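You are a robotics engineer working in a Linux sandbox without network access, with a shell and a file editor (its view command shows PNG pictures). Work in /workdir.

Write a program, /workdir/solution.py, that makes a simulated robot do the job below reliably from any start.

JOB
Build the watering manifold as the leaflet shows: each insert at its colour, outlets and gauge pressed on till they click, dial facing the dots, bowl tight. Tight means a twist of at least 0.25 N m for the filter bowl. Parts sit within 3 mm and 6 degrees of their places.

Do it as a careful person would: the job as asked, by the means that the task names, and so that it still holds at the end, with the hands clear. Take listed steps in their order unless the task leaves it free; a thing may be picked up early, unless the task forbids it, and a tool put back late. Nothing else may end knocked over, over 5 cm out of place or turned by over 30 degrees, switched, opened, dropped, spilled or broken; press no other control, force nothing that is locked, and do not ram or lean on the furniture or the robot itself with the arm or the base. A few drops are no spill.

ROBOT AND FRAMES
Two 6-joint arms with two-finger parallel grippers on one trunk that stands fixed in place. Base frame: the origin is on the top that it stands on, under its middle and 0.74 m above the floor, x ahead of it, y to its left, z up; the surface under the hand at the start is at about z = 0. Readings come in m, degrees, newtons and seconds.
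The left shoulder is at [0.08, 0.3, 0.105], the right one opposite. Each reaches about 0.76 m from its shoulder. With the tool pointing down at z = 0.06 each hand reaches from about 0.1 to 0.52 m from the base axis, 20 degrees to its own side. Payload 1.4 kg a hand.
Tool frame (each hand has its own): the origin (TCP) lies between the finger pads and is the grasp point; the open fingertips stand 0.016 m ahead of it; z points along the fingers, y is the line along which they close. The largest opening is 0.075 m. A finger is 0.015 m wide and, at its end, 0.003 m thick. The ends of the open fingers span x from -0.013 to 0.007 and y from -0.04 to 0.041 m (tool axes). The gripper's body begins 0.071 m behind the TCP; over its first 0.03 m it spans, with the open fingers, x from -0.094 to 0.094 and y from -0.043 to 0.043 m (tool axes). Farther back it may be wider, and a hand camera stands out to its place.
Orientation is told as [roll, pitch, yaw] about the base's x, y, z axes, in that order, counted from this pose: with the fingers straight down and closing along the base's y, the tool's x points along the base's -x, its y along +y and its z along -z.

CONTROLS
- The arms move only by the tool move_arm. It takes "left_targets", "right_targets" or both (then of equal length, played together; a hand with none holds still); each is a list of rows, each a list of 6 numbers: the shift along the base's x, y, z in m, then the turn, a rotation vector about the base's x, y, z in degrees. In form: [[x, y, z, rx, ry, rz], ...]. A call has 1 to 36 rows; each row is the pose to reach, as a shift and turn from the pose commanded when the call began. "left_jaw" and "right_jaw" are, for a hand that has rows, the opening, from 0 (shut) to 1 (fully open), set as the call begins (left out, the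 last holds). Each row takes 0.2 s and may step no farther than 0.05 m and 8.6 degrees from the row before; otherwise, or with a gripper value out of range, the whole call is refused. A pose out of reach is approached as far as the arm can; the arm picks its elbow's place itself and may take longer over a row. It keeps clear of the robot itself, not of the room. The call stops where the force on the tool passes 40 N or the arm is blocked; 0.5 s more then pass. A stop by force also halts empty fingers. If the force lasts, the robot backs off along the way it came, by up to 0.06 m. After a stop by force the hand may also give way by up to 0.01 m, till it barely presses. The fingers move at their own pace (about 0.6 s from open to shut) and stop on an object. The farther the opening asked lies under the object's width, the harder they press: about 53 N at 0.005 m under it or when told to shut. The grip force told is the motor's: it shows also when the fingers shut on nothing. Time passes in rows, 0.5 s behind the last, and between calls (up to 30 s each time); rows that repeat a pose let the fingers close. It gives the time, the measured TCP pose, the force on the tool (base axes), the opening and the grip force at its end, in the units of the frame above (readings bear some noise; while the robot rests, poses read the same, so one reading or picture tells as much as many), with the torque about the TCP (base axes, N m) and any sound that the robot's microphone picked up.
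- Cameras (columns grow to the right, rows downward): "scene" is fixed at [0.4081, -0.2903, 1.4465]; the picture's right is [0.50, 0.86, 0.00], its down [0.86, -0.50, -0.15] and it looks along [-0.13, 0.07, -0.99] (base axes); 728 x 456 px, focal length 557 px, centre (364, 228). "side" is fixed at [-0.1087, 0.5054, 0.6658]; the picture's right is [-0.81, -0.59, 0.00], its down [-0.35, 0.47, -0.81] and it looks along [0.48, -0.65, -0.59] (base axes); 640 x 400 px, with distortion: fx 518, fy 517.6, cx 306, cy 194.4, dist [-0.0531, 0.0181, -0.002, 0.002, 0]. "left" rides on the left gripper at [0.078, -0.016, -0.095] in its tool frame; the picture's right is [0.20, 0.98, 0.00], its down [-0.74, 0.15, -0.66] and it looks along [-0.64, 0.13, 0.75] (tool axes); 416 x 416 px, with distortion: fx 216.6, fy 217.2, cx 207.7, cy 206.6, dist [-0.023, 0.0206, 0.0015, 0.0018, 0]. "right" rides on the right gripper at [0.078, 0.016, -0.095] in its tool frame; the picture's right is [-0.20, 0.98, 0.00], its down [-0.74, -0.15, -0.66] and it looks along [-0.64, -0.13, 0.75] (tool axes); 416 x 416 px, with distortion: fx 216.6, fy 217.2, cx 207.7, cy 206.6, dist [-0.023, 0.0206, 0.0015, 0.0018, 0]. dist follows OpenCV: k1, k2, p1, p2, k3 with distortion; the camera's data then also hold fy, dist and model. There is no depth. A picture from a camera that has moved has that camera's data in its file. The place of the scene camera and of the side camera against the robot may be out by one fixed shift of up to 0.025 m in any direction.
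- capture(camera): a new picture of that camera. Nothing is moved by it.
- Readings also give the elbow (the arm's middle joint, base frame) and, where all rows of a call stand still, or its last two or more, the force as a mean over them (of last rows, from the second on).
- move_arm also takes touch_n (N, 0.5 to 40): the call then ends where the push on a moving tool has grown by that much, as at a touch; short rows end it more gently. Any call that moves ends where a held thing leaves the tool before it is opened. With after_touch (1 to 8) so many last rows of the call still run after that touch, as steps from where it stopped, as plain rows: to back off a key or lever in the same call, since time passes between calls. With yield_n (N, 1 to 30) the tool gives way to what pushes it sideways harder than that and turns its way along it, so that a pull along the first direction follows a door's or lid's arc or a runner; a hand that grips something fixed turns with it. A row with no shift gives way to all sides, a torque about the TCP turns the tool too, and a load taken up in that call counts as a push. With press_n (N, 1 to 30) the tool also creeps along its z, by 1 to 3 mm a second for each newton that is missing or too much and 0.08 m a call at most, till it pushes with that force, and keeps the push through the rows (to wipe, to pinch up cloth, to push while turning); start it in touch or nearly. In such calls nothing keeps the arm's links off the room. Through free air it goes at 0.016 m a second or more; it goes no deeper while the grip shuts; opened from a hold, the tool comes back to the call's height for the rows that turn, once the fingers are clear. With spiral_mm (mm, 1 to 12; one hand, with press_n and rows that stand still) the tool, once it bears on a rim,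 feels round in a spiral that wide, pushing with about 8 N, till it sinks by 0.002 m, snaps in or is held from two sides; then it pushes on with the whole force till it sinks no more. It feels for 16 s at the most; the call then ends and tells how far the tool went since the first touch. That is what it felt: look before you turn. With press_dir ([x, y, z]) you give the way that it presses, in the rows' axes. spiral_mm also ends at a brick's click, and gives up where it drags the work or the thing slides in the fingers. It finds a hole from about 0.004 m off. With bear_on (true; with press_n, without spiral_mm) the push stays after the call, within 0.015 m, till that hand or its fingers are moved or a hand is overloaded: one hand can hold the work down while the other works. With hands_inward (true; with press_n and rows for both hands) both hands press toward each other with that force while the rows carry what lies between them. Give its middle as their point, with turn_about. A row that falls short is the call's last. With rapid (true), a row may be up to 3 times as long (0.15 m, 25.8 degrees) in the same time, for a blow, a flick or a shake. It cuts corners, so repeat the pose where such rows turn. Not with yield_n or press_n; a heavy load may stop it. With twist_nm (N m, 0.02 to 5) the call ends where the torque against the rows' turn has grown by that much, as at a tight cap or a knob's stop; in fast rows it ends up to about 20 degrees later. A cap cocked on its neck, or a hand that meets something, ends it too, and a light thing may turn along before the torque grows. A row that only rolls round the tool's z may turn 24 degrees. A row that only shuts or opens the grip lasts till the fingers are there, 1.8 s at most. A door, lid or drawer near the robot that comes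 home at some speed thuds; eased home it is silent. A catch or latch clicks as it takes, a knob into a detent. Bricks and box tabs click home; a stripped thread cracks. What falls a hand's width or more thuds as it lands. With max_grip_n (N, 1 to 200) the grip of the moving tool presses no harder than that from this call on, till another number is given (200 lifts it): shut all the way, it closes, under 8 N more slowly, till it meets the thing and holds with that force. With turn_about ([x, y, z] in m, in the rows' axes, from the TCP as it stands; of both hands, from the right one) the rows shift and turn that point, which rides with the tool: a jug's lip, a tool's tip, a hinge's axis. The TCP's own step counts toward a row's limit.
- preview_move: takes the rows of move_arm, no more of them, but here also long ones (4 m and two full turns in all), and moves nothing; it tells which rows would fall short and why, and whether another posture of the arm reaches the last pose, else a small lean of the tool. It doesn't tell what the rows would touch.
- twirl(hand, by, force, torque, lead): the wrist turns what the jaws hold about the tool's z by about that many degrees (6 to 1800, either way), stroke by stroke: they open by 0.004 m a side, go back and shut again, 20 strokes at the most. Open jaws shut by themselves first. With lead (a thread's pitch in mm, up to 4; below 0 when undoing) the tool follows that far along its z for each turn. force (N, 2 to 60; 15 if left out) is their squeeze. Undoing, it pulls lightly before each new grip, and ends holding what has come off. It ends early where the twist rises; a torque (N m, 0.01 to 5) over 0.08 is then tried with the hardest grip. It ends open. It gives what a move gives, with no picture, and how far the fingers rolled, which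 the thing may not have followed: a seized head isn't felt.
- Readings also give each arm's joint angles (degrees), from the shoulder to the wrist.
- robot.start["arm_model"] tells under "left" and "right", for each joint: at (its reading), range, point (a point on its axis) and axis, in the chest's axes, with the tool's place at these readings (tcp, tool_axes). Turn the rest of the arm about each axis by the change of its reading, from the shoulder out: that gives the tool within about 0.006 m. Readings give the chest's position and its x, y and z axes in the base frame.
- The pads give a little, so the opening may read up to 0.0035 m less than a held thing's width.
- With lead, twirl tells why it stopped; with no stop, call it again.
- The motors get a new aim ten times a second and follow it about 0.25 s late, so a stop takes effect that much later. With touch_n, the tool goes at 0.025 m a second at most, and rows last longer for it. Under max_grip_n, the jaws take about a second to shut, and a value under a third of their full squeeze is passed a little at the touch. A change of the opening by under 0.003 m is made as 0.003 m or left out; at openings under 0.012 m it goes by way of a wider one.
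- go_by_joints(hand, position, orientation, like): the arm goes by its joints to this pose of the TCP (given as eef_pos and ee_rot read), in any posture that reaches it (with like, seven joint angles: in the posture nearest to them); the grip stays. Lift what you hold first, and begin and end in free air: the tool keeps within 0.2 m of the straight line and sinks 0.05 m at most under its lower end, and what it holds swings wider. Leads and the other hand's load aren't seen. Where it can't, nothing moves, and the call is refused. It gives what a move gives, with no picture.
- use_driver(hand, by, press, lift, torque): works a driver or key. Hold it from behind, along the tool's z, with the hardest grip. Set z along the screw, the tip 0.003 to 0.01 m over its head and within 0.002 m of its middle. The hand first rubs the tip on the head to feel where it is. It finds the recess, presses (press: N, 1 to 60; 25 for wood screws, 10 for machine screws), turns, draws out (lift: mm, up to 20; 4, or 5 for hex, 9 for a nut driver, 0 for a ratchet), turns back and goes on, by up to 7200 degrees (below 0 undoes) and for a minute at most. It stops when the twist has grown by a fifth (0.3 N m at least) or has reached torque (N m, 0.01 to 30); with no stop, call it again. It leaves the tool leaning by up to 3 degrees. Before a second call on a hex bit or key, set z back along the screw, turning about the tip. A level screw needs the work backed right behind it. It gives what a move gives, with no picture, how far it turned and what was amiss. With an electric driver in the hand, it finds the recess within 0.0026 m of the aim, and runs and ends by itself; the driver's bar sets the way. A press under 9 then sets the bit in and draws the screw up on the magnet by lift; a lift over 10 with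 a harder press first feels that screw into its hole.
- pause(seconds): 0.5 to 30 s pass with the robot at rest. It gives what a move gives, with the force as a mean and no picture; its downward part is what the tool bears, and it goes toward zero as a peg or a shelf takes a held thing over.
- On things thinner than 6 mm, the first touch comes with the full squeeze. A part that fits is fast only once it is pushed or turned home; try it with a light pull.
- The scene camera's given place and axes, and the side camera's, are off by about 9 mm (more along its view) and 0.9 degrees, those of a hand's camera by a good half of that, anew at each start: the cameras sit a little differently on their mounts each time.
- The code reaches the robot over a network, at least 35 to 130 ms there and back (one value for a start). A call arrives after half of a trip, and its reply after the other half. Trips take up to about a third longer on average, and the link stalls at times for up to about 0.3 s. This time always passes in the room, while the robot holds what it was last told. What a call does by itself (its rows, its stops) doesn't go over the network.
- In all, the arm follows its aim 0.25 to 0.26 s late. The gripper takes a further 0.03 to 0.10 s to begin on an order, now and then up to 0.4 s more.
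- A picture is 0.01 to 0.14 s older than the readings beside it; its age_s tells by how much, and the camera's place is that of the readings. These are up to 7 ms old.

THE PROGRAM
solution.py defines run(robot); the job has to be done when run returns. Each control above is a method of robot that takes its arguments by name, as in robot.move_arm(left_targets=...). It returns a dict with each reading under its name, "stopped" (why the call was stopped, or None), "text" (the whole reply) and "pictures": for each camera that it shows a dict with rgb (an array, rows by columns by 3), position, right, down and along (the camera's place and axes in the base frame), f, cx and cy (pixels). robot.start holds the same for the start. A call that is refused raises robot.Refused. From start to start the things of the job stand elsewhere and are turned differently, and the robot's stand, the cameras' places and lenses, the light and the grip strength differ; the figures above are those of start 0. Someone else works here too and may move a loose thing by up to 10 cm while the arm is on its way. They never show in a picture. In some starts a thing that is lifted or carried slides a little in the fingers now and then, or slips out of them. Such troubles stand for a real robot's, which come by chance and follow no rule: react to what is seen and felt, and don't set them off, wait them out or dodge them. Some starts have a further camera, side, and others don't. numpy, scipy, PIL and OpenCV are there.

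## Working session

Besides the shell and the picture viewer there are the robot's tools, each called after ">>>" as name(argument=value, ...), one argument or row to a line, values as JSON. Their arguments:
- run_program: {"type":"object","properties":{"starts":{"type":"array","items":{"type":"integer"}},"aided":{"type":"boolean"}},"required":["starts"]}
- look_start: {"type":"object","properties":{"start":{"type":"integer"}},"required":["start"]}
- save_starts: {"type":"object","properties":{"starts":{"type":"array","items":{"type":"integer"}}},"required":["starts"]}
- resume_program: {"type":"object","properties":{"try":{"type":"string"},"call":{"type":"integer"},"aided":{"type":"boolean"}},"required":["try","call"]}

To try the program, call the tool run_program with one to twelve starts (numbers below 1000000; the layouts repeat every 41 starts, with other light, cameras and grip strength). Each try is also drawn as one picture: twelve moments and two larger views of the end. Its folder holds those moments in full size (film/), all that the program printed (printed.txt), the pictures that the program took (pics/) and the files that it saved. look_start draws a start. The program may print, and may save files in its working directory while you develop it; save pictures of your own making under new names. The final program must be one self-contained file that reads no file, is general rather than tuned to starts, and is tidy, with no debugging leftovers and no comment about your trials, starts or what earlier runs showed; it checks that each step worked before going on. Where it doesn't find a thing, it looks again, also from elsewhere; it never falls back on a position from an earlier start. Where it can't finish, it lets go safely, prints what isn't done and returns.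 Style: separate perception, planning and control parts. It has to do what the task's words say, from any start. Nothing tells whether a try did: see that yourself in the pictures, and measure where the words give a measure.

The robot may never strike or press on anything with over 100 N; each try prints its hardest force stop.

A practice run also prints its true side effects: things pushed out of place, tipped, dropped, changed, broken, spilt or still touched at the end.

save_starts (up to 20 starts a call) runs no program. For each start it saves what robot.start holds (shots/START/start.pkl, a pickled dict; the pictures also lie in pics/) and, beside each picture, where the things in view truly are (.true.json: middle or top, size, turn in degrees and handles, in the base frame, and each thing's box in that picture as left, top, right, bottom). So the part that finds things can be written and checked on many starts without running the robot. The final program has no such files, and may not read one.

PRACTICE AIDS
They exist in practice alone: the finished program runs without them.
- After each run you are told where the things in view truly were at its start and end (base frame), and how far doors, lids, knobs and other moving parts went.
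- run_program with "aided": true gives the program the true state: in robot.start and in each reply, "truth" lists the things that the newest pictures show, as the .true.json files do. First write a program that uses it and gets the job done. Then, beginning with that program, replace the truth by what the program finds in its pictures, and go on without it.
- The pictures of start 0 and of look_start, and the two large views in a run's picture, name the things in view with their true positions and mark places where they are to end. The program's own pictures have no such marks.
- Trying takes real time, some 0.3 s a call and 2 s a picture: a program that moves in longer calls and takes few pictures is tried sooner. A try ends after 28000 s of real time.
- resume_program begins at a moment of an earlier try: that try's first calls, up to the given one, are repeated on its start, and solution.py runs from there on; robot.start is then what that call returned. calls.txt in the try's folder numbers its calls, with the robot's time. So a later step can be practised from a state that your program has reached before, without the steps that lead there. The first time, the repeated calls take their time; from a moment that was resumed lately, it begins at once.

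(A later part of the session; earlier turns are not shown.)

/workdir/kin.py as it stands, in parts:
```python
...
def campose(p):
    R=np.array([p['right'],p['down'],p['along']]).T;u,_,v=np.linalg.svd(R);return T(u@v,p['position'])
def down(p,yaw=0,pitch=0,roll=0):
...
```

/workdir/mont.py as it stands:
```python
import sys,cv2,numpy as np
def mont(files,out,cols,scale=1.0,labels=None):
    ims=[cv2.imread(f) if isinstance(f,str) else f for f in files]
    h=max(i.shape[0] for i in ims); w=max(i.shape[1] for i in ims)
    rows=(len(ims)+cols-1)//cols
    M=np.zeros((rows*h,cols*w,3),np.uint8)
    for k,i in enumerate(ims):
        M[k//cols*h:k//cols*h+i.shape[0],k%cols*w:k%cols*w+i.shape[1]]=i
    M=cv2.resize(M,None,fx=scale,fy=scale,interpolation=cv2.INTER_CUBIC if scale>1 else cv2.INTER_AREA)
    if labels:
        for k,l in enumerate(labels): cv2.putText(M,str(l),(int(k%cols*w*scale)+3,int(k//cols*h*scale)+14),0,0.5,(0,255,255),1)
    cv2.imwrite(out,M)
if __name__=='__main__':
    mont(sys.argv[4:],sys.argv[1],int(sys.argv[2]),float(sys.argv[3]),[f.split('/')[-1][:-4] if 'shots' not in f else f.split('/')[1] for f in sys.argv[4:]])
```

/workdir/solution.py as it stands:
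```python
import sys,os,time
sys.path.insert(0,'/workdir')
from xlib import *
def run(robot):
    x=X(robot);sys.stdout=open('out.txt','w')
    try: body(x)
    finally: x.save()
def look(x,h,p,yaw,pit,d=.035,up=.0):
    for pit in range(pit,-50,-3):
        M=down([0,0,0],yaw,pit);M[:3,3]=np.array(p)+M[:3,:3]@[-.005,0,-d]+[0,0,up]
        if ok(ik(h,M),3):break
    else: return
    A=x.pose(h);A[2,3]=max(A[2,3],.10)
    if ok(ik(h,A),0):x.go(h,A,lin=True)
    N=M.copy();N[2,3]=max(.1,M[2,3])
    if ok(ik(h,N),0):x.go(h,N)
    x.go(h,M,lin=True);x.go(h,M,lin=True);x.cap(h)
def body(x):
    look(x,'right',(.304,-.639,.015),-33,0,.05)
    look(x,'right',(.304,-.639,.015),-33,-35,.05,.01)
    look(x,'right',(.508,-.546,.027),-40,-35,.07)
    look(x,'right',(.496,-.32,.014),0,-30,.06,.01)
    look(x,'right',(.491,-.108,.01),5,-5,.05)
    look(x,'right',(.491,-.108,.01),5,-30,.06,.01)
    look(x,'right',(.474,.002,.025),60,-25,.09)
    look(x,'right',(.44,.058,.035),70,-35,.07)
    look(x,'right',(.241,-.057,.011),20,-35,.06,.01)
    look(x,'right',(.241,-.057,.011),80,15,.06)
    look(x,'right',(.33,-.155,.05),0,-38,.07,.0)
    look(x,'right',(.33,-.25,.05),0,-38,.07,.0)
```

View /workdir/v/a.png

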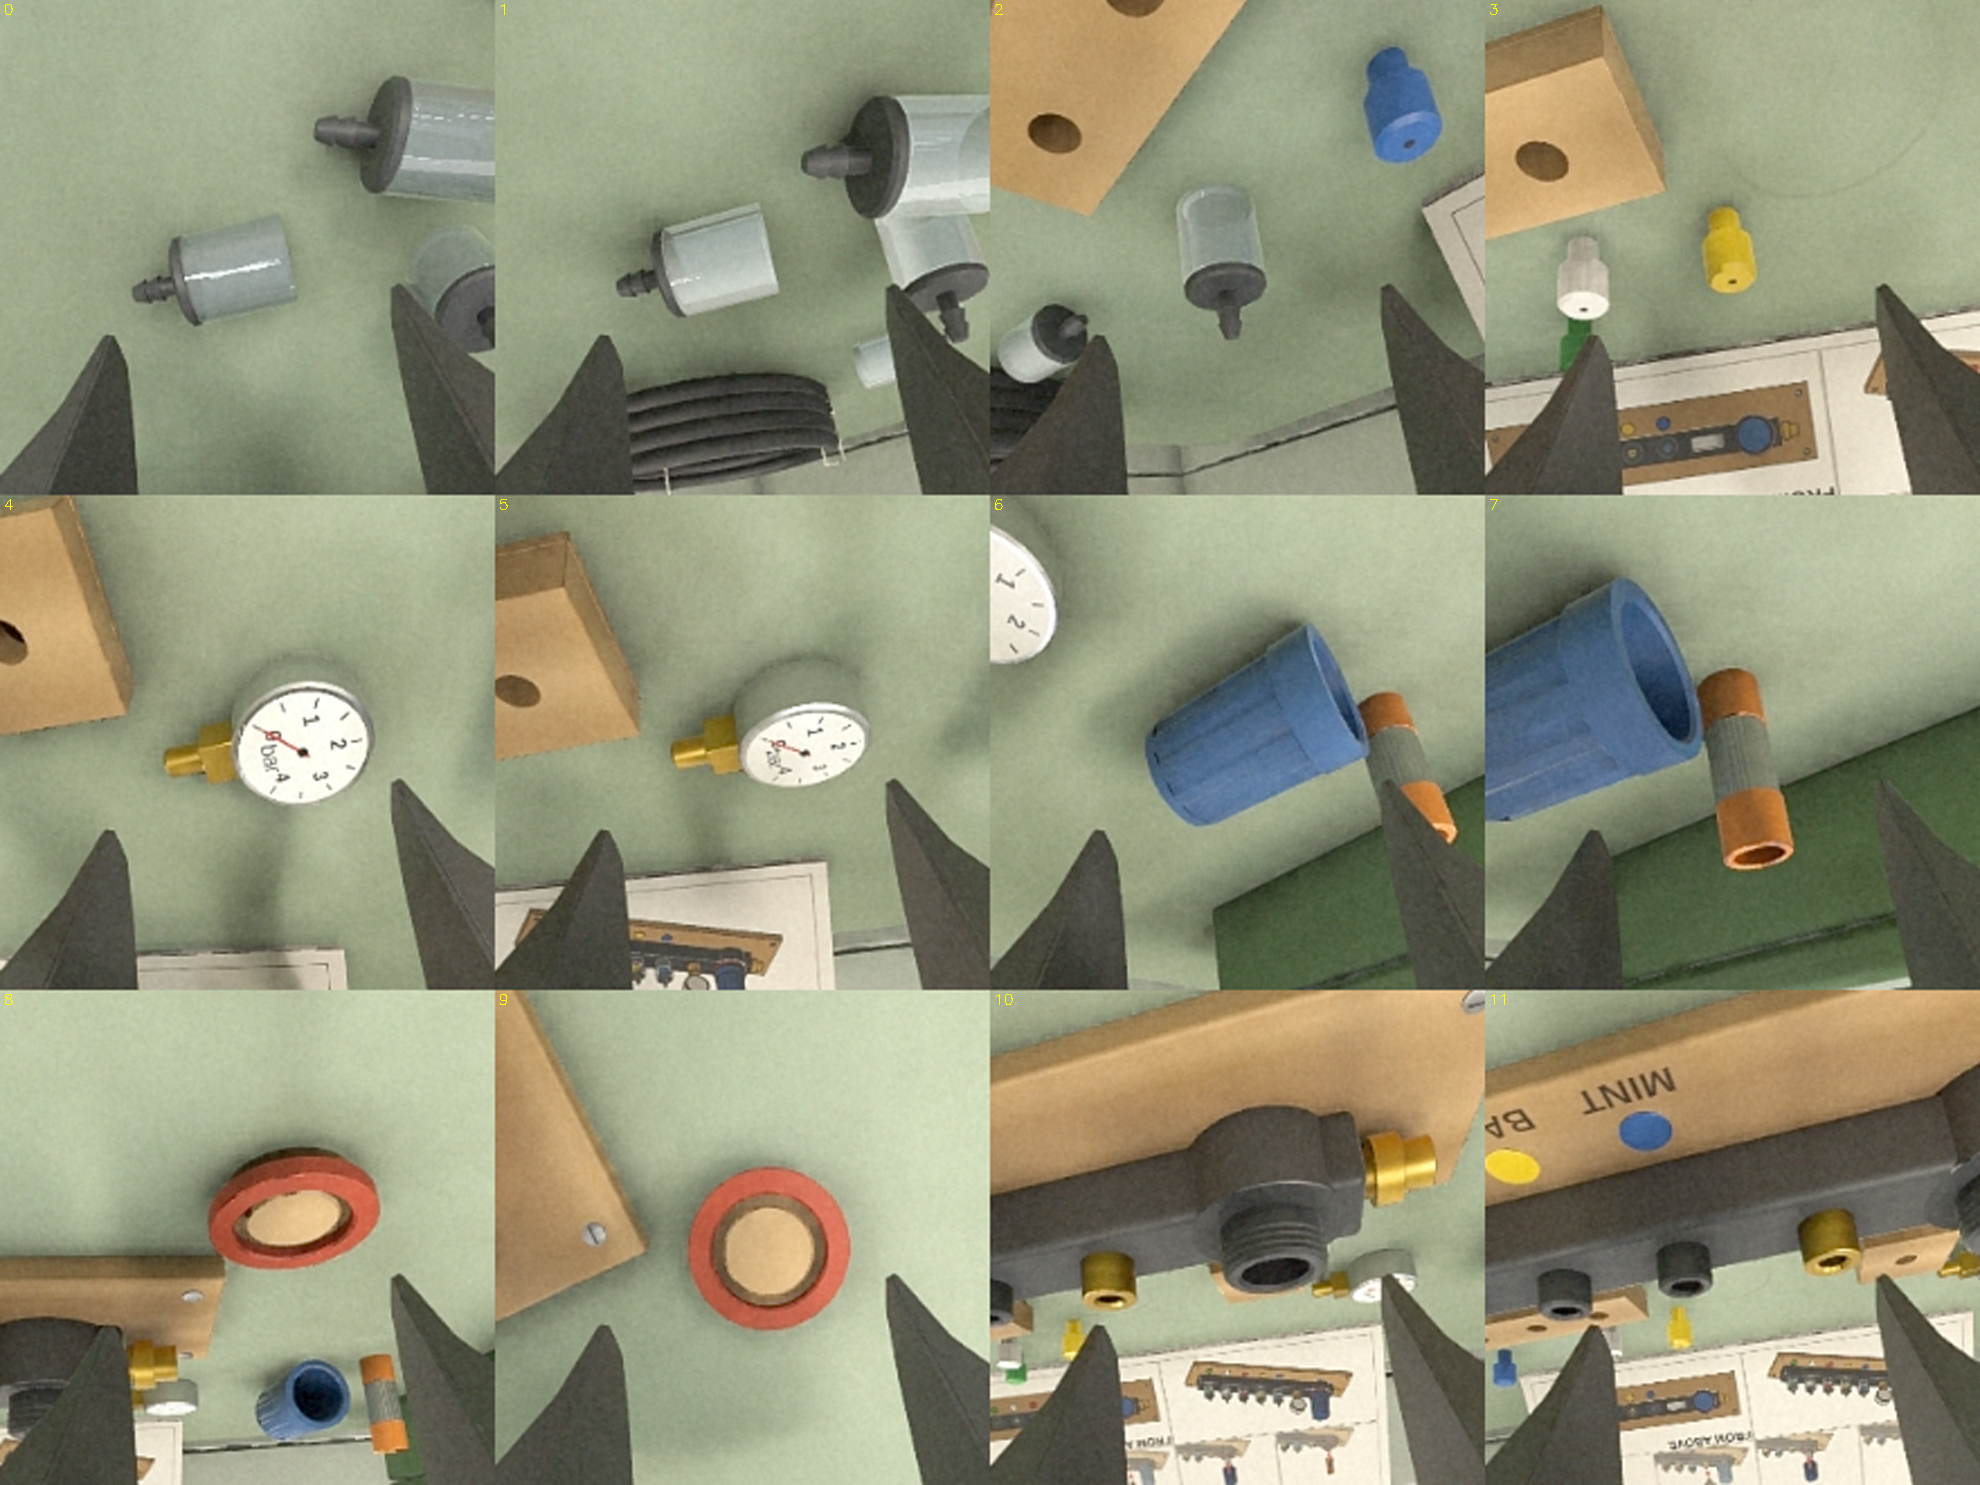

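```bash
cd /workdir; mkdir -p src; cat > src/a_geometry.py <<'E'
"""Builds the watering manifold as its leaflet shows.

The order is the leaflet's: inserts, outlets, seal ring, filter screen, bowl, gauge.
The file has these parts: geometry, models, perception, planning, control and the job.
Lengths are in mm and angles in degrees; a pose is a 4 x 4 matrix. The world frame is the
robot's base frame with the bench top at z = 0.
"""
import itertools
from dataclasses import dataclass, field

import cv2
import numpy as np
from scipy.spatial.transform import Rotation

cv2.setNumThreads(1)

# ======================================================================================
# Geometry
# ======================================================================================

UP = np.array([0.0, 0.0, 1.0])
RAD = np.pi / 180


def shift(x=0.0, y=0.0, z=0.0):
    pose = np.eye(4)
    pose[:3, 3] = x, y, z
    return pose


def turn(axis, angle):
    """Pose turned about the x (0), y (1) or z (2) axis."""
    i, j = (axis + 1) % 3, (axis + 2) % 3
    pose = np.eye(4)
    pose[i, i] = pose[j, j] = np.cos(angle * RAD)
    pose[j, i] = np.sin(angle * RAD)
    pose[i, j] = -pose[j, i]
    return pose


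def flat(x, y, yaw, z=0.0):
    return shift(x, y, z) @ turn(2, yaw)


def inverse(pose):
    out = np.eye(4)
    out[:3, :3] = pose[:3, :3].T
    out[:3, 3] = -out[:3, :3] @ pose[:3, 3]
    return out


def place(pose, points):
    return np.asarray(points, float) @ pose[:3, :3].T + pose[:3, 3]


def nudged(pose, step, about=None):
    """The pose after a shift and a rotation vector in world axes, turning about a point."""
    about = pose[:3, 3] if about is None else about
    rotation = cv2.Rodrigues(np.asarray(step[3:], float) * RAD)[0]
    out = np.eye(4)
    out[:3, :3] = rotation @ pose[:3, :3]
    out[:3, 3] = rotation @ (pose[:3, 3] - about) + about + step[:3]
    return out


def gap(start, end, local=(0, 0, 0)):
    """Shift of a point that rides with the pose, and rotation vector, from start to end."""
    rotation = Rotation.from_matrix(end[:3, :3] @ start[:3, :3].T).as_rotvec(degrees=True)
    return np.r_[place(end, local) - place(start, local), rotation]


def length(vector):
    return np.linalg.norm(vector, axis=-1)


def unit(vector):
    return vector / (length(vector)[..., None] + 1e-12)


def heading(vector):
    return np.arctan2(vector[1], vector[0]) / RAD


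def lean(pose):
    """Angle between the pose's z axis and the vertical."""
    return np.arccos(np.clip(pose[2, 2], -1, 1)) / RAD


def wrap(angle):
    return (angle + 180) % 360 - 180


def circle(radius, z=0.0, count=32, x=0.0, y=0.0):
    angles = (np.arange(count) + 0.5) * 2 * np.pi / count
    return np.c_[x + radius * np.cos(angles), y + radius * np.sin(angles), np.full(count, float(z))]


def corners(low, high):
    return np.array(list(itertools.product(*zip(low, high))), float)


def along(points, spacing):
    """Points spread evenly along a polyline, and the line's direction at each."""
    points = np.asarray(points, float)
    spots, directions = [], []
    for a, b in zip(points, points[1:]):
        count = max(1, round(length(b - a) / spacing))
        spots.append(a + np.outer((np.arange(count) + 0.5) / count, b - a))
        directions.append(np.tile(unit(b - a), (count, 1)))
    return np.vstack(spots), np.vstack(directions)


# ----- The arm. Joints: swing, three pitches, side bend, roll about the tool's z. -----

DOWN = np.diag([-1.0, 1.0, -1.0, 1.0])
ARM_BASE = {"left": np.array([60.0, 300.0, 105.0]), "right": np.array([60.0, -300.0, 105.0])}
JOINT_AXIS = (2, 1, 1, 1, 0, 2)
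JOINT_AT = ((0, 0, 0), (20, 0, 0), (0, 0, 264), (-60, 0, 245), (0, 0, 74), (0, 0, 0))
TCP_AT = np.array([44.0, 0.0, 166.3])
JOINT_LOW = np.array([-148.0, -88, 2, -88, -88, -118])
JOINT_HIGH = np.array([148.0, 118, 175, 88, 88, 118])


def hand_pose(point, yaw, pitch=0.0):
    """Fingers down, turned by yaw; a positive pitch raises the hand's camera."""
    return flat(point[0], point[1], yaw, point[2]) @ DOWN @ turn(1, pitch)


def link_poses(side, joints):
    """Poses of the six links and, last, of the tool."""
    pose, poses = shift(*ARM_BASE[side]), []
    for axis, at, angle in zip(JOINT_AXIS, JOINT_AT, joints):
        step = turn(axis, angle)
        step[:3, 3] = at
        pose = pose @ step
        poses.append(pose)
    return poses + [pose @ shift(*TCP_AT)]


def forward(side, joints):
    return link_poses(side, joints)[-1]


def solve_joints(side, tool):
    """Joint angles that give the tool's pose with the elbow up, or None if it is too far."""
    wrist = place(tool, -TCP_AT) - ARM_BASE[side]
    swing = heading(wrist)
    local = turn(2, -swing) @ tool
    pitch = np.arctan2(local[0, 2], local[2, 2]) / RAD % 360
    bend = -np.arcsin(np.clip(local[1, 2], -1, 1)) / RAD
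    roll = heading((turn(0, -bend) @ turn(1, -pitch) @ local)[:3, 0])
    upper, fore, hand = JOINT_AT[2][2], length(JOINT_AT[3]), JOINT_AT[4][2]
    out = length(wrist[:2]) - JOINT_AT[1][0] - hand * np.sin(pitch * RAD)
    high = wrist[2] - hand * np.cos(pitch * RAD)
    cosine = (out ** 2 + high ** 2 - upper ** 2 - fore ** 2) / (2 * upper * fore)
    if abs(cosine) > 1:
        return None
    fold = np.arccos(cosine)
    shoulder = (np.arctan2(out, high) - np.arctan2(fore * np.sin(fold), upper + fore * cosine)) / RAD
    elbow = (fold + np.arctan2(-JOINT_AT[3][0], JOINT_AT[3][2])) / RAD
    return np.array([swing, shoulder, elbow, pitch - shoulder - elbow, bend, roll])


def joint_margin(joints):
    """Degrees left to the nearest joint's end; negative where there is no such posture."""
    if joints is None:
        return -90.0
    return min((joints - JOINT_LOW).min(), (JOINT_HIGH - joints).min())
E
cat > src/b_models.py <<'E'


# ======================================================================================
# Models: what the things look like and how much room they take
# ======================================================================================

@dataclass
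class Piece:
    """A convex piece of one material. A face has a normal and shows only from that side."""
    material: str
    points: np.ndarray
    level: float
    normal: np.ndarray = None


@dataclass
class Solid:
    """A box, or an upright cylinder, for keeping clear of."""
    pose: np.ndarray
    half: np.ndarray
    is_round: bool = False

    def distance(self, points):
        local = np.abs((points - self.pose[:3, 3]) @ self.pose[:3, :3])
        if self.is_round:
            beyond = np.c_[np.hypot(local[:, 0], local[:, 1]), local[:, 2]] - self.half[1:]
        else:
            beyond = local - self.half
        return length(np.maximum(beyond, 0)) + np.minimum(beyond.max(1), 0)


@dataclass
class Shape:
    """Pieces stacked along z, with the foot at z = 0."""
    pieces: list = field(default_factory=list)
    solids: list = field(default_factory=list)

    def drum(self, material, radius, low, high, bevel=0.0, x=0.0):
        rings = [(radius, low + bevel), (radius, high - bevel)]
        rings += [(radius - bevel, low), (radius - bevel, high)] if bevel else []
        points = np.vstack([circle(r, z, x=x) for r, z in rings])
        self.pieces.append(Piece(material, points, (low + high) / 2))
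        half = np.array([radius, radius, (high - low) / 2])
        self.solids.append(Solid(shift(x, 0, (low + high) / 2), half, True))
        return self

    def block(self, material, low, high):
        low, high = np.array(low, float), np.array(high, float)
        self.pieces.append(Piece(material, corners(low, high), (low[2] + high[2]) / 2))
        self.solids.append(Solid(shift(*(low + high) / 2), (high - low) / 2))
        return self

    def face(self, material, points, normal=UP):
        """Paints a flat patch on the piece that was added last."""
        self.pieces.append(Piece(material, points, self.pieces[-1].level, np.array(normal, float)))
        return self

    @property
    def points(self):
        return np.vstack([piece.points for piece in self.pieces])

    @property
    def middle(self):
        points = self.points
        return (points.min(0) + points.max(0)) / 2


# ----- The manifold. Its frame lies on the bench under the middle port; x runs from the
# filter head along the ports, and the dots are on the -y side. -----

COLOURS = ("blue", "yellow", "red", "white", "green")
PORT_X = (-100.0, -50.0, 0.0, 50.0, 100.0)
GAUGE_X, HEAD_X = -155.0, -220.2
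BOARD_LOW, BOARD_HIGH = (-299.7, -61.7, 0.0), (148.8, 44.6, 12.0)
DOT_Y, DOT_RADIUS = -33.85, 8.93
BODY_HALF, BODY_TOP, HEAD_RADIUS = 18.56, 42.0, 29.6
PORT_TOP, GAUGE_PORT_TOP, NECK_TOP = 55.0, 57.0, 59.5


def board_shape():
    top = BOARD_HIGH[2]
    shape = Shape().block("wood", BOARD_LOW, BOARD_HIGH)
    for colour, x in zip(COLOURS, PORT_X):
        shape.face(colour, circle(DOT_RADIUS, top, x=x, y=DOT_Y))
    shape.block("dark", (-254, -BODY_HALF, top), (120, BODY_HALF, BODY_TOP))
    shape.drum("dark", HEAD_RADIUS, top, BODY_TOP, x=HEAD_X)
    shape.block("brass", (-282, -10, 16), (-254, 10, 37))
    shape.drum("dark", 18.5, BODY_TOP, NECK_TOP, x=HEAD_X)
    shape.drum("brass", 11, BODY_TOP, GAUGE_PORT_TOP, x=GAUGE_X)
    for x in PORT_X:
        shape.drum("dark", 10.5, BODY_TOP, PORT_TOP, x=x)
    return shape


def insert_shape(colour):
    return Shape().drum(colour, 5.2, 0, 12, 0.7).drum(colour, 8.5, 12, 28, 0.7)


def gauge_shape():
    """The dial faces -y."""
    shape = Shape().drum("brass", 4.8, 0, 13, 0.7).drum("brass", 8.5, 13, 24)
    dial = shift(z=45) @ turn(0, 90)
    shape.pieces.append(Piece("steel", place(dial, np.vstack([circle(22, -10), circle(22, 10)])), 45))
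    shape.solids.append(Solid(dial, np.array([22.0, 22, 10]), True))
    return shape.face("white", place(dial, circle(20, 10)), (0, -1, 0))


def leaflet_shape():
    """A sheet that leans back from its lower edge, which runs along x."""
    sheet = turn(0, LEAFLET_SLOPE)
    points = place(sheet, corners((-LEAFLET_HALF, 0, 0), (LEAFLET_HALF, LEAFLET_TALL, 0)))
    solid = Solid(sheet @ shift(0, LEAFLET_TALL / 2, -40), np.array([LEAFLET_HALF, LEAFLET_TALL / 2, 40]))
    return Shape([Piece("white", points, 0)], [solid])


def case_shape():
    shape = Shape().block("green", (-172, -77, 0), (172, 77, 115))
    shape.solids.append(Solid(shift(z=130), np.array([60.0, 10, 15])))
    return shape


LEAFLET_HALF, LEAFLET_TALL, LEAFLET_SLOPE = 200.0, 300.0, 60.0
BOARD = board_shape()
SHAPES = {
    **{colour: insert_shape(colour) for colour in COLOURS},
    "outlet": Shape().drum("glass", 14.5, 0, 34).drum("dark", 15, 34, 37.5, 0.5)
                     .drum("dark", 3.6, 37.5, 53, 1),
    "ring": Shape().drum("red", 28, 0, 6).face("hollow", circle(20, 6)),
    "screen": Shape().drum("orange", 12, 0, 20).drum("steel", 11.7, 20, 50).drum("orange", 12, 50, 70),
    "bowl": Shape().drum("blue", 25.5, 0, 20).face("shade", circle(19.5), -UP)
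                   .drum("blue", 24.5, 20, 77, 2),
    "gauge": gauge_shape(),
    "rest": Shape().drum("wood", 23, 0, 8).drum("wood", 16, 8, 11),
    "strip": Shape().block("wood", (-110, -20, 0), (110, 20, 18)),
    "holder": Shape().block("wood", (-25, -25, 0), (25, 25, 22)),
    "case": case_shape(),
    "leaflet": leaflet_shape(),
    "hose": Shape().drum("dark", 125, 0, 64).face("hollow", circle(85, 64)),
}

# ----- A finger, in the tool frame; its thickness counts outward from the pad. -----

FINGER_TIP, FINGER_FRONT = 16.0, 5.0
FINGER_Z = np.array([16, 14, 10, 0, -10, -20, -30, -40, -47, -62])
FINGER_THICK = np.array([2.6, 3.0, 3.7, 5.49, 7.21, 11.22, 15.44, 19.62, 22.5, 23.0])
FINGER_BACK = np.array([-4.0, -6.4, -11.1, -21.88, -30.59, -39.42, -48.21, -57.0, -75.0, -94.0])
FULL_OPENING = 75.0


def pad_recess(z):
    return -0.54 + 0.06 * (FINGER_TIP - z)


def finger_points(sign, opening, rows):
    """Corners of the stretch of one finger between the given rows of its profile."""
    z, back, thick = FINGER_Z[rows], FINGER_BACK[rows], FINGER_THICK[rows]
    points = np.vstack([np.c_[x + 0 * z, y, z] for x in (FINGER_FRONT, back) for y in (pad_recess(z), thick)])
    points[:, 1] = sign * (points[:, 1] + opening / 2)
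    return points
E
cat > src/c_perception.py <<'E'


# ======================================================================================
# Perception
# ======================================================================================

# A colour is told by log(R/G), log(B/G) and log brightness, each against the bench top.
# For each material: its share of a picture, then mean, spread and correlations (12, 13, 23).
MATERIALS = {
#MAT
}
COLOUR_LOW, COLOUR_STEP, COLOUR_CELLS = np.array([-1.2, -1.7, -2.2]), np.array([0.025, 0.025, 0.1]), (128, 128, 36)


def evidence_tables():
    """For each material and colour cell: the log odds that a pixel shows that material."""
    cells = np.stack(np.meshgrid(*map(np.arange, COLOUR_CELLS), indexing="ij"), -1).reshape(-1, 3)
    colours = (COLOUR_LOW + (cells + 0.5) * COLOUR_STEP).astype(np.float32)
    density, anything = {}, 1e-3
    for name, (share, mean, spread, (ab, ac, bc)) in MATERIALS.items():
        root = np.linalg.cholesky(np.array([[1, ab, ac], [ab, 1, bc], [ac, bc, 1]]) * np.outer(spread, spread))
        squared = (((colours - mean) @ np.linalg.inv(root).T) ** 2).sum(1)
        density[name] = (0.07 / np.linalg.det(root) * (1 + squared / 8) ** -5.5).astype(np.float32)
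        anything = anything + share * density[name]
    return {name: np.clip(np.log(value / anything + 1e-9), -3, 3).astype(np.float32)
            for name, value in density.items()}


EVIDENCE = evidence_tables()


def told_camera(picture):
    """The camera's pose as the robot tells it."""
    pose = shift(*np.array(picture["position"]) * 1000)
    u, _, v = np.linalg.svd(np.array([picture["right"], picture["down"], picture["along"]]).T)
    pose[:3, :3] = u @ v
    return pose


def sample(image, pixels, border=None):
    pixels = np.asarray(pixels, np.float32)
    grid = pixels if pixels.ndim == 3 else pixels[None]
    mode = cv2.BORDER_REPLICATE if border is None else cv2.BORDER_CONSTANT
    values = cv2.remap(image, grid[..., 0], grid[..., 1], cv2.INTER_LINEAR, borderMode=mode, borderValue=border or 0)
    return values if pixels.ndim == 3 else values[0]


def fill_hull(image, pixels, value):
    hull = cv2.convexHull(np.round(np.clip(pixels, -3000, 3000) * 16).astype(np.int32))
    cv2.fillConvexPoly(image, hull, value, shift=4)


class View:
    """An undistorted picture, its camera's pose, and a mask of the pixels that are in the open."""

    def __init__(self, picture, pose):
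        self.focal = np.array([picture["f"], picture.get("fy", picture["f"])])
        self.centre = np.array([picture["cx"], picture["cy"]])
        self.rgb = np.asarray(picture["rgb"], np.float32)
        self.size = self.rgb.shape[1::-1]
        if np.any(picture.get("dist", 0)):
            lens = np.array([[self.focal[0], 0, self.centre[0]], [0, self.focal[1], self.centre[1]], [0, 0, 1]])
            maps = cv2.initUndistortRectifyMap(lens, np.array(picture["dist"], float), None, lens,
                                               self.size, cv2.CV_32FC1)
            self.rgb = np.maximum(cv2.remap(self.rgb, *maps, cv2.INTER_CUBIC, borderMode=cv2.BORDER_REPLICATE), 0)
        self.pose = pose
        self.open = np.ones(self.rgb.shape[:2], np.float32)
        self.cells = None

    @property
    def eye(self):
        return self.pose[:3, 3]

    def project(self, points):
        local = (np.asarray(points) - self.eye) @ self.pose[:3, :3]
        return local[..., :2] / np.maximum(local[..., 2:], 5) * self.focal + self.centre

    def on_plane(self, pixels, z):
        pixels = np.asarray(pixels, float)
        rays = np.c_[(pixels - self.centre) / self.focal, np.ones(len(pixels))] @ self.pose[:3, :3].T
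        return self.eye + rays * ((z - self.eye[2]) / np.minimum(rays[:, 2], -0.02))[:, None]

    def sees(self, points):
        return sample(self.open, self.project(np.atleast_2d(points)), 0) > 0.99

    def hide(self, points, margin=2):
        """Marks the outline of a convex thing as not in the open."""
        pixels = self.project(points)
        fill_hull(self.open, (pixels[:, None] + circle(margin, count=8)[:, :2]).reshape(-1, 2), 0)

    def colours(self):
        """Colour features, with the most common greenish colour of the picture as the bench's."""
        logs = np.log(cv2.GaussianBlur(self.rgb, (0, 0), 0.6) + 12)
        features = np.dstack([logs[..., 0] - logs[..., 1], logs[..., 2] - logs[..., 1], logs.mean(2)])
        rows, columns = np.nonzero(self.open[::4, ::4])
        ground = self.on_plane(np.c_[columns, rows] * 4, 0)
        some = features[::4, ::4][rows, columns]
        greenish = (some[:, 0] > -0.35) & (some[:, 0] < 0.06) & (some[:, 0] + some[:, 1] < -0.08) & (some[:, 2] > 4.2)
        on_bench = greenish & (length((ground[:, :2] - (330, -200)) / (270, 500)) < 1)
        some = some[on_bench if on_bench.sum() > 100 else greenish if greenish.any() else slice(None)]
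        bench = np.median(some, axis=0)
        for reach in (0.12, 0.08):
            near = length((some - bench) / (1, 1, 5)) < reach
            bench = np.median(some[near], axis=0) if near.any() else bench
        return features - bench

    def evidence(self, material):
        if self.cells is None:
            cells = np.clip((self.colours() - COLOUR_LOW) / COLOUR_STEP, 0, np.subtract(COLOUR_CELLS, 1))
            self.cells = np.ravel_multi_index(cells.astype(int).transpose(2, 0, 1), COLOUR_CELLS)
        return EVIDENCE[material][self.cells]


def visible_pieces(shape, pose, eye):
    """The pieces that face the eye, the farthest first."""
    eye = place(inverse(pose), eye)
    pieces = [p for p in shape.pieces if p.normal is None or (eye - p.points[0]) @ p.normal > 0]
    return sorted(pieces, key=lambda piece: -abs(piece.level - eye[2]))


# ----- Coarse search: slide a drawing of the thing over the colour evidence. -----

def match(view, shape, poses, reach, cell):
    """Slides each pose along the bench by up to reach; gives (score, pose) pairs, the best first.

    The picture and the drawing are both cast onto a level plane through the thing. The score
    is the evidence summed over the drawing, in mm2, less the like colour just around it.
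    """
    middle = place(poses[0], shape.middle)

    def cast(points):
        rays = points - view.eye
        return (view.eye + rays * ((middle[2] - view.eye[2]) / np.minimum(rays[:, 2:], -8)) - middle)[:, :2] / cell

    half = int(min(max(np.abs(cast(place(pose, shape.points))).max() for pose in poses), 150)) + 4
    slide = int(np.ceil(reach / cell))
    steps = np.arange(-half - slide, half + slide + 1) * cell
    pixels = view.project(middle + np.dstack([*np.meshgrid(steps, steps), np.zeros((len(steps),) * 2)]))
    materials = sorted({piece.material for piece in shape.pieces} & set(MATERIALS))
    layers = [sample(view.evidence(material) * view.open, pixels, 0) for material in materials]
    alike = np.maximum(np.max(layers, axis=0), 0)
    results = []
    for pose in poses:
        drawing = np.zeros((2 * half + 1,) * 2, np.uint8)
        for piece in visible_pieces(shape, pose, view.eye):
            label = materials.index(piece.material) + 1 if piece.material in materials else 255
            fill_hull(drawing, cast(place(pose, piece.points)) + half, label)
        body = (drawing > 0).astype(np.uint8)
        rim = cv2.dilate(body, np.ones((7, 7), np.uint8)) - cv2.dilate(body, np.ones((3, 3), np.uint8))
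        score = -0.7 * cv2.matchTemplate(alike, rim.astype(np.float32), cv2.TM_CCORR)
        for label, layer in enumerate(layers, 1):
            score += cv2.matchTemplate(layer, (drawing == label).astype(np.float32), cv2.TM_CCORR)
        _, best, _, (column, row) = cv2.minMaxLoc(score)
        results.append((best * cell ** 2, shift((column - slide) * cell, (row - slide) * cell) @ pose))
    return sorted(results, key=lambda result: -result[0])


def agreement(view, shape, pose):
    """Mean evidence over the thing's drawing (-3 to 3), and the share of it that is in the open."""
    drawing, pieces = draw(view, shape, pose)
    total = count = 0.0
    for label, piece in enumerate(pieces, 1):
        if piece.material in MATERIALS:
            weights = view.open[drawing == label]
            total += view.evidence(piece.material)[drawing == label] @ weights
            count += weights.sum()
    whole = cv2.contourArea(cv2.convexHull(view.project(place(pose, shape.points)).astype(np.float32)))
    return total / max(count, 1), view.open[drawing > 0].sum() / max(whole, 1)


def draw(view, shape, pose):
    pieces = visible_pieces(shape, pose, view.eye)
    drawing = np.zeros(view.open.shape, np.uint8)
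    for label, piece in enumerate(pieces, 1):
        fill_hull(drawing, view.project(place(pose, piece.points)), label)
    return drawing, pieces


# ----- Fine fit: pull a model's edges onto the picture's edges. -----

@dataclass
class Edges:
    """Points of a model, the picture's normal at each, and how far off the picture's edge lies."""
    points: np.ndarray
    normals: np.ndarray
    offsets: np.ndarray
    weights: np.ndarray


def scan_lines(view, points, normals, reach):
    steps = np.arange(-reach - 1.5, reach + 1.6, 0.5)
    return steps[2:-2], view.project(points)[:, None] + steps[:, None] * normals[:, None]


def strongest(points, normals, steps, strength, reach, gate=1.0):
    """Picks the strongest step near the middle of each scan line, to a fraction of a pixel."""
    rows = np.arange(len(points))
    peaks = (strength[:, 1:-1] >= strength[:, :-2]) & (strength[:, 1:-1] >= strength[:, 2:])
    merit = (strength * gate * np.exp(-0.5 * (steps / reach) ** 2))[:, 1:-1] * peaks
    best = merit.argmax(1) + 1
    before, peak, after = (strength[rows, best + k] for k in (-1, 0, 1))
    offsets = steps[best] + 0.25 * np.clip((before - after) / np.minimum(before - 2 * peak + after, -1e-6), -2, 2)
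    return Edges(points, normals, offsets, np.clip((merit[rows, best - 1] - 6) / 30, 0, 1))


def marked_edges(view, points, tangents, outward, contrast, reach):
    """Finds edges whose change of colour, going outward, is known."""
    pixels = view.project(points)
    normals = unit((view.project(points + 0.1 * tangents) - pixels)[:, ::-1] * (1, -1))
    across = ((view.project(points + outward) - pixels) * normals).sum(1)
    normals *= np.sign(across)[:, None]
    steps, lines = scan_lines(view, points, normals, reach)
    signal = (sample(view.rgb, lines) * unit(contrast)[:, None]).sum(2)
    edges = strongest(points, normals, steps, signal[:, 4:] - signal[:, :-4], reach)
    edges.weights *= (sample(view.open, pixels, 0) > 0.99) & (np.abs(across) > 0.3)
    return edges


def shape_edges(view, shape, pose, reach):
    """Finds the outlines between the thing's materials and around it."""
    drawing, pieces = draw(view, shape, pose)
    names = np.array([""] + [piece.material for piece in pieces])
    limit = np.subtract(view.size, 1)
    found = []
    for piece in (p for p in pieces if p.material in MATERIALS or p.material == "hollow"):
        world = place(pose, piece.points)
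        pixels = view.project(world)
        loop = cv2.convexHull(pixels.astype(np.float32), returnPoints=False)[:, 0]
        loop = np.r_[loop, loop[0]]
        run = np.r_[0, np.cumsum(length(np.diff(pixels[loop], axis=0)))]
        if not 6 < run[-1] < 3000:
            continue
        spots = np.arange(0.7, run[-1], max(2.0, run[-1] / 120))
        points = np.stack([np.interp(spots, run, world[loop, k]) for k in range(3)], 1)
        index = np.searchsorted(run, spots)
        normals = unit(pixels[loop[index]] - pixels[loop[index - 1]])[:, ::-1] * (1, -1)
        pixels = view.project(points)
        inner, outer = (names[drawing[tuple(np.clip(np.round(pixels + side * normals), 0, limit).astype(int).T[::-1])]]
                        for side in (-1.2, 2.0))
        keep = (inner == piece.material) & (outer != piece.material)
        keep &= sample(view.open, pixels + 2 * normals, 0) * sample(view.open, pixels - 2 * normals, 0) > 0.99
        material = piece.material
        if material == "hollow":
            material, normals = shape.pieces[0].material, -normals
        if keep.any():
            steps, lines = scan_lines(view, points[keep], normals[keep], reach + 0.5)
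            colours, evidence = sample(view.rgb, lines), sample(view.evidence(material), lines)
            inward = np.pad(evidence, ((0, 0), (2, 2)), "edge")
            gate = np.clip((inward[:, :-8] - inward[:, 8:]) / 2, 0, 1)
            found.append(strongest(points[keep], normals[keep], steps,
                                   length(colours[:, 4:] - colours[:, :-4]), reach, gate))
    if not found:
        return Edges(np.zeros((0, 3)), np.zeros((0, 2)), np.zeros(0), np.zeros(0))
    return Edges(*(np.concatenate([getattr(e, name) for e in found]) for name in Edges.__annotations__))


def spread(shifts, turns, axes=np.eye(4)):
    """Information matrix of a pose that is known within these deviations along the given axes."""
    both = np.kron(np.eye(2), axes[:3, :3])
    return both @ np.diag(1.0 / np.r_[np.broadcast_to(shifts, 3), np.broadcast_to(turns, 3)] ** 2) @ both.T


@dataclass
class Fit:
    pose: np.ndarray
    support: float
    information: np.ndarray


def fit_pose(views, find_edges, pose, prior, pivot, reaches=(3, 2.5, 2, 2), expected=None):
    """Robust least squares on the edges that find_edges(view, pose, reach) gives.

    The prior is the information about the expected pose, at the pivot (in the thing's frame).
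    The support is the number of edge points that lie on the model at the end.
    """
    expected = pose if expected is None else expected
    for reach in reaches:
        about = place(pose, pivot)
        rows, offsets, weights = [], [], []
        for view in views:
            edges = find_edges(view, pose, reach)
            local = (edges.points - view.eye) @ view.pose[:3, :3]
            scaled = edges.normals * view.focal / local[:, 2:]
            push = np.c_[scaled, -(scaled * local[:, :2]).sum(1) / local[:, 2]] @ view.pose[:3, :3].T
            rows.append(np.c_[push, np.cross(edges.points - about, push) * RAD])
            offsets.append(edges.offsets)
            weights.append(edges.weights)
        rows, offsets, weights = np.vstack(rows), np.concatenate(offsets), np.concatenate(weights)
        step, pull = np.zeros(6), prior @ gap(pose, expected, pivot)
        for width in (reach / 2, reach / 3, reach / 4, reach / 4):
            robust = weights / (1 + ((offsets - rows @ step) / width) ** 2) / EDGE_NOISE ** 2
            information = rows.T @ (rows * robust[:, None])
            step = np.linalg.solve(information + prior, rows.T @ (robust * offsets) + pull)
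        pose = nudged(pose, step, about)
    return Fit(pose, float(((np.abs(offsets - rows @ step) < 0.8) & (weights > 0.1)).sum()), information)


EDGE_NOISE = 0.8


def fit_shape(views, shape, pose, prior, **options):
    return fit_pose(views, lambda view, now, reach: shape_edges(view, shape, now, reach),
                    pose, prior, shape.middle, **options)


# ----- The board as the landmark for all cameras. -----

def board_marks():
    """Edge points with outward direction, colour change and the range of facing that shows them."""
    dots = ((50, 90, 170), (215, 175, 40), (200, 50, 50), (215, 205, 195), (60, 135, 60))
    wood, top, marks = np.array([190, 135, 85]), BOARD_HIGH[2], []

    def add(points, outward, contrast, facing=(-1, 1)):
        marks.append(np.c_[points, np.broadcast_to(outward, points.shape),
                           np.tile(np.r_[contrast, facing], (len(points), 1))])

    def add_circle(x, y, z, radius, count, *more):
        add(circle(radius, z, count, x, y), circle(1, 0, count), *more)

    for x, dot in zip(PORT_X, dots):
        add_circle(x, DOT_Y, top, DOT_RADIUS, 24, wood - dot)
        add_circle(x, 0, 54.47, 5.77, 16, (1, 1, 1))
    add_circle(GAUGE_X, 0, 56.65, 5.24, 16, (1, 1, 0))
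    add_circle(GAUGE_X, 0, 56.65, 10.79, 24, (-1, -0.8, 0.5), (-1, 0))
    add_circle(HEAD_X, 0, 59.23, 13.3, 32, (1, 1, 1), (0, 1))
    foot = circle(HEAD_RADIUS, top, 48, HEAD_X)
    foot = foot[np.abs(foot[:, 1]) > 23]
    add(foot, unit(foot - (HEAD_X, 0, top)), (1, 0.5, 0), (0.1, 1))
    (x0, y0, _), (x1, y1, _) = BOARD_LOW, BOARD_HIGH
    for a, b, outward in (((x0, y0), (x1, y0), (0, -1, 0)), ((x0, y1), (x1, y1), (0, 1, 0)),
                          ((x0, y0), (x0, y1), (-1, 0, 0)), ((x1, y0), (x1, y1), (1, 0, 0))):
        add(along([(*a, top), (*b, top)], 7)[0], outward, (-1, 1, 0.3), (-1, 0.02))
        add(along([(*a, 0), (*b, 0)], 14)[0], outward, (-1, 1, 0.3), (0.1, 1))
    for side in (-1, 1):
        add(along([(-185, side * BODY_HALF, top), (115, side * BODY_HALF, top)], 7)[0],
            (0, side, 0), (1, 0.5, 0), (0.1, 1))
    return np.vstack(marks)


BOARD_MARKS = board_marks()


def board_edges(view, pose, reach):
    points, outward, contrast, facing = np.split(BOARD_MARKS, (3, 6, 9), axis=1)
    eye = place(inverse(pose), view.eye)
    sight = unit(eye - points)
    turned = (outward * sight).sum(1)
    shown = (turned > facing[:, 0]) & (turned < facing[:, 1])
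    for z in (18, 26, 34, BODY_TOP, PORT_TOP):
        x, y, _ = (points + sight * ((z - points[:, 2]) / sight[:, 2])[:, None]).T
        behind = (np.abs(y) < (BODY_HALF + 1.5 if z <= BODY_TOP else 12)) & (x > -285) & (x < 122)
        behind |= np.hypot(x - HEAD_X, y) < (HEAD_RADIUS + 2 if z <= BODY_TOP else 20)
        shown &= ~behind | (points[:, 2] > 20) | (facing[:, 0] > 0) & (points[:, 2] > 5)
    world = place(pose, points)
    shown &= ((world - view.eye) @ view.pose[:3, 2] > 30) & view.sees(world)
    shown[0] |= not shown.any()
    outward = outward[shown] @ pose[:3, :3].T
    return marked_edges(view, world[shown], np.cross(pose[:3, 2], outward), outward, contrast[shown], reach)


def align_to_board(view, board, pivot, prior, reaches=(6, 4, 3, 2, 2), start=None):
    """Corrects the view's pose so that the board, which stands at its known pose, fits the picture."""
    fit = fit_pose([view], board_edges, board if start is None else start, prior,
                   place(inverse(board), pivot), reaches, board)
    fit.pose = board @ inverse(fit.pose) @ view.pose
    return fit


# ----- The fingers, which tell where a hand's camera sits on its mount. -----

def hide_gripper(view, tool, opening, margin=2):
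    for sign in (-1, 1):
        for rows in (slice(0, 5), slice(4, 8), slice(7, None)):
            view.hide(place(tool, finger_points(sign, opening, rows)), margin)
    view.hide(place(tool, corners((-94, -65, -110), (8, 65, -56))), margin + 2)


def finger_marks(opening):
    """Edge points of both fingers in the tool frame, with tangent and outward direction."""
    marks = []
    for sign in (-1, 1):
        z = FINGER_Z[1:-1]
        outer = np.c_[FINGER_FRONT + 0 * z, FINGER_THICK[1:-1], z]
        inner = np.c_[FINGER_BACK[1:7], pad_recess(z[:6]), z[:6]]
        tip = [(FINGER_FRONT, 0.6, FINGER_TIP), (FINGER_FRONT, 1.6, FINGER_TIP)]
        for line, outward, spacing in ((outer, (0, 1, 0), 2), (inner, (0, -1, 0), 3), (tip, (0, 0, 1), 0.25)):
            points, tangents = along((np.array(line) + (0, opening / 2, 0)) * (1, sign, 1), spacing)
            marks.append(np.c_[points, tangents, np.tile(np.multiply(outward, (1, sign, 1)), (len(points), 1))])
    return np.split(np.vstack(marks), 3, axis=1)


def find_camera_mount(pictures, nominal, opening):
    """The camera's pose in the tool frame, from pictures of the open fingers; None if unclear."""
    view = View({**pictures[0], "rgb": np.mean([p["rgb"] for p in pictures], axis=0)}, nominal)
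    points, tangents, outward = finger_marks(opening)
    brightness = cv2.GaussianBlur(np.log(view.rgb.mean(2) + 20), (0, 0), 1)
    random, best = np.random.default_rng(0), np.zeros(3)
    for scatter in (6, 3, 1.5, 0.7):
        shifts = best + (random.normal(size=(600, 3)) * scatter * (0.7, 0.7, 1.4)) @ nominal[:3, :3].T
        shifts[0] = best
        pixels = view.project(points + shifts[:, None])
        aside = 2 * unit(view.project(points + 0.1 * outward + shifts[:, None]) - pixels)
        steps = np.clip(sample(brightness, pixels + aside) - sample(brightness, pixels - aside), -0.2, 0.4)
        best = shifts[steps.sum(1).argmax()]

    def edges(seen, tool, reach):
        return marked_edges(seen, place(tool, points), tangents, outward, np.ones_like(points), reach)

    fit = fit_pose([view], edges, shift(*best), spread((3.5, 3.5, 6), 0.35, nominal), nominal[:3, 3],
                   (4, 3, 2, 2), np.eye(4))
    return inverse(fit.pose) @ nominal if fit.support > 0.7 * len(points) else None
E
cat > build.py <<'E'
import glob,sys,os
def source():
    s=''.join(open(f).read() for f in sorted(glob.glob('/workdir/src/*.py')))
    return s.replace('#MAT\n',open('/workdir/materials.txt').read())
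if __name__=='__main__':
    s=source();open('/workdir/sol.py','w').write(s)
    if len(sys.argv)>1:
        open('/workdir/solution.py','w').write(s+('' if sys.argv[1]=='final' else '\n\n'+''.join(open('/workdir/'+f).read() for f in sys.argv[1:])))
E
cat > materials.txt <<'E'
    "bench": (0.6, (0, 0, -0.05), (0.03, 0.04, 0.2), (0, 0, 0)),
    "wood": (0.15, (0.45, -0.2, -0.05), (0.07, 0.1, 0.25), (0, 0, 0)),
    "dark": (0.1, (0.12, 0.22, -0.8), (0.05, 0.06, 0.35), (0, 0, 0)),
    "red": (0.01, (1.1, 0.15, -0.3), (0.25, 0.1, 0.25), (0, 0, 0)),
    "yellow": (0.01, (0.3, -0.9, 0), (0.07, 0.3, 0.25), (0, 0, 0)),
    "blue": (0.01, (-0.35, 0.6, -0.35), (0.15, 0.15, 0.3), (0, 0, 0)),
    "green": (0.01, (-0.5, -0.35, -0.45), (0.2, 0.15, 0.3), (0, 0, 0)),
    "white": (0.02, (0.16, 0.13, 0.35), (0.04, 0.05, 0.2), (0, 0, 0)),
    "orange": (0.01, (0.7, -0.4, -0.3), (0.12, 0.2, 0.3), (0, 0, 0)),
    "brass": (0.01, (0.35, -0.7, -0.3), (0.08, 0.3, 0.35), (0, 0, 0)),
    "glass": (0.02, (0.03, 0.17, 0.05), (0.04, 0.05, 0.25), (0, 0, 0)),
    "steel": (0.02, (0.1, 0.17, -0.05), (0.05, 0.08, 0.25), (0, 0, 0)),
E
cat > d2.py <<'E'
import pickle,json,time,cv2,numpy as np
from sol import *
from mont import mont
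np.set_printoptions(precision=2,suppress=True,linewidth=170)
def gam(im,g=.7): return (255*(np.clip(im,0,255)/255.)**g).astype(np.uint8)
def start(k): return pickle.load(open(f'shots/{k}/start.pkl','rb'))
def truth(k): return json.load(open(f'shots/{k}/pics/000_scene.true.json'))['things']
KIND={'barbed outlet':'outlet','filter screen':'screen','seal ring':'ring','filter bowl':'bowl','pressure gauge':'gauge','insert strip':'strip','tool case':'case','ring rest':'rest','coiled garden hose':'hose',**{c+' flow insert':c for c in COLOURS}}
def overlay(view,items,sc=2,box=None,col=(255,0,255)):
    x0,y0,x1,y1=box or (0,0,*view.size)
    src=gam(view.rgb[...,::-1]*(.75+.25*view.open[...,None]))
    im=cv2.warpAffine(src,np.array([[sc,0,-x0*sc+(sc-1)/2],[0,sc,-y0*sc+(sc-1)/2]],float),(int((x1-x0)*sc),int((y1-y0)*sc)),flags=cv2.INTER_CUBIC)
    for shape,pose in items:
        for p in visible_pieces(shape,pose,view.eye):
            u=(view.project(place(pose,p.points))-[x0,y0]+.5)*sc-.5
            h=cv2.convexHull(np.clip(u,-3000,3000).astype(np.float32))[:,0];h=np.vstack([h,h[:1]])
            run=np.r_[0,np.cumsum(length(np.diff(h,axis=0)))];s=np.arange(0,min(run[-1],8000),5)
            for a,b in zip(np.interp(s,run,h[:,0]),np.interp(s,run,h[:,1])):
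                if 0<=a<im.shape[1]-1 and 0<=b<im.shape[0]-1: im[int(round(b)),int(round(a))]=col
    return im
def crop(view,shape,pose,px=240,items=(),minr=14):
    u=view.project(place(pose,shape.points));c=(u.min(0)+u.max(0))/2;r=max((u.max(0)-u.min(0)).max()*.75,minr)
    im=overlay(view,[(shape,pose),*items],px/(2*r),(c[0]-r,c[1]-r,c[0]+r,c[1]+r));return cv2.resize(im,(px,px))
E
python3 build.py; cat > t1.py <<'E'
from d2 import *
out={};ims=[]
for k in range(44):
    p=start(k)['pictures']['scene'];v=View(p,told_camera(p));t=time.time()
    r=match(v,BOARD,[flat(330,-200,a)@shift(75,8) for a in range(0,360,6)],330,7)
    b=match(v,BOARD,[r[0][1]@shift(-75,-8)@turn(2,a)@shift(75,8) for a in np.arange(-4,4.1,1)],12,2.5)[0][1]
    f=fit_pose([v],board_edges,b,spread((30,30,20),(.7,.7,10)),BOARD.middle,(3,2,1.5,1.5))
    print(k,int(r[0][0]),b[:2,3],round(heading(f.pose[:,0]),1),f.support,'%.1fs'%(time.time()-t),end=' | ' if k%2==0 else '\n');out[k]=f.pose
    ims.append(crop(v,BOARD,f.pose,300))
pickle.dump(out,open('boards.pkl','wb'));mont(ims[:24],'v/a.png',6)
E
python3 t1.py
```

```text
0 27658 [ 360.19 -272.63] -90.7 312.0 0.4s | 1 76611 [ 359. -359.] -89.9 414.0 0.4s
2 60479 [ 354.5 -387. ] -90.0 387.0 0.4s | 3 61490 [ 345.  -300.5] -90.4 418.0 0.5s
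4 74915 [ 350.81 -281.85] -89.2 410.0 0.4s | 5 68259 [ 349.5 -282. ] -89.8 404.0 0.4s
6 76842 [ 361.5 -275. ] -89.9 414.0 0.4s | 7 71045 [ 339.19 -303.13] -90.5 404.0 0.7s
8 70301 [ 340.5 -345. ] -89.7 409.0 0.4s | 9 61892 [ 291.5 -377.5] -90.4 399.0 0.5s
10 69866 [ 329. -282.] -89.8 416.0 0.4s | 11 62239 [ 305.5 -361.5] -90.2 397.0 0.4s
12 63428 [ 327.81 -370.35] -89.1 334.0 0.4s | 13 65536 [ 345.  -270.5] -90.5 393.0 0.4s
14 61181 [353.5  16. ] -0.0 371.0 0.4s | 15 75056 [ 338. -387.] -90.0 391.0 0.4s
16 62614 [ 334.19 -382.63] -90.7 410.0 0.4s | 17 67298 [ 345. -352.] -90.5 389.0 0.4s
18 62062 [ 320.81 -363.85] -89.3 405.0 0.4s | 19 74811 [ 347.5 -345. ] -90.1 370.0 0.4s
20 68427 [ 333.5 -380. ] -90.0 384.0 0.4s | 21 65174 [ 333.5 -277.5] -89.8 401.0 0.4s
22 66256 [ 364. -385.] -89.4 396.0 0.4s | 23 65657 [ 366.  -279.5] -89.8 411.0 0.4s
24 75995 [ 355.19 -279.63] -90.7 412.0 0.4s | 25 75177 [ 348.81 -372.85] -89.1 417.0 0.4s
26 69707 [ 354.5 -289. ] -89.9 354.0 0.4s | 27 20910 [ 338.  -382.5] -89.7 268.0 0.4s
28 65192 [ 341.81 -290.85] -89.4 420.0 0.4s | 29 74660 [ 354.5 -331. ] -90.2 402.0 0.4s
30 70906 [ 317. -352.] -89.9 403.0 0.6s | 31 79203 [ 360.31 -267.85] -89.5 405.0 0.4s
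32 67300 [ 341.19 -261.13] -90.4 411.0 0.4s | 33 71090 [ 363.5 -289. ] -90.0 406.0 0.4s
34 67390 [ 342.5 -268. ] -90.1 420.0 0.4s | 35 67903 [ 348.81 -272.35] -89.1 390.0 0.4s
36 65614 [ 359.  -363.5] -90.2 387.0 0.4s | 37 73601 [ 350.81 -295.85] -89.1 412.0 0.4s
38 72214 [ 305.5 -307.5] -90.6 409.0 0.4s | 39 63106 [ 335.5 -275. ] -90.2 362.0 0.4s
40 67831 [ 363.5 -244.5] -89.8 419.0 0.4s | 41 34979 [ 319. -275.] -89.9 263.0 0.4s
42 69437 [ 335.5 -382.5] -89.6 395.0 0.4s | 43 74283 [ 342.5 -370.5] -90.1 364.0 0.4s
```

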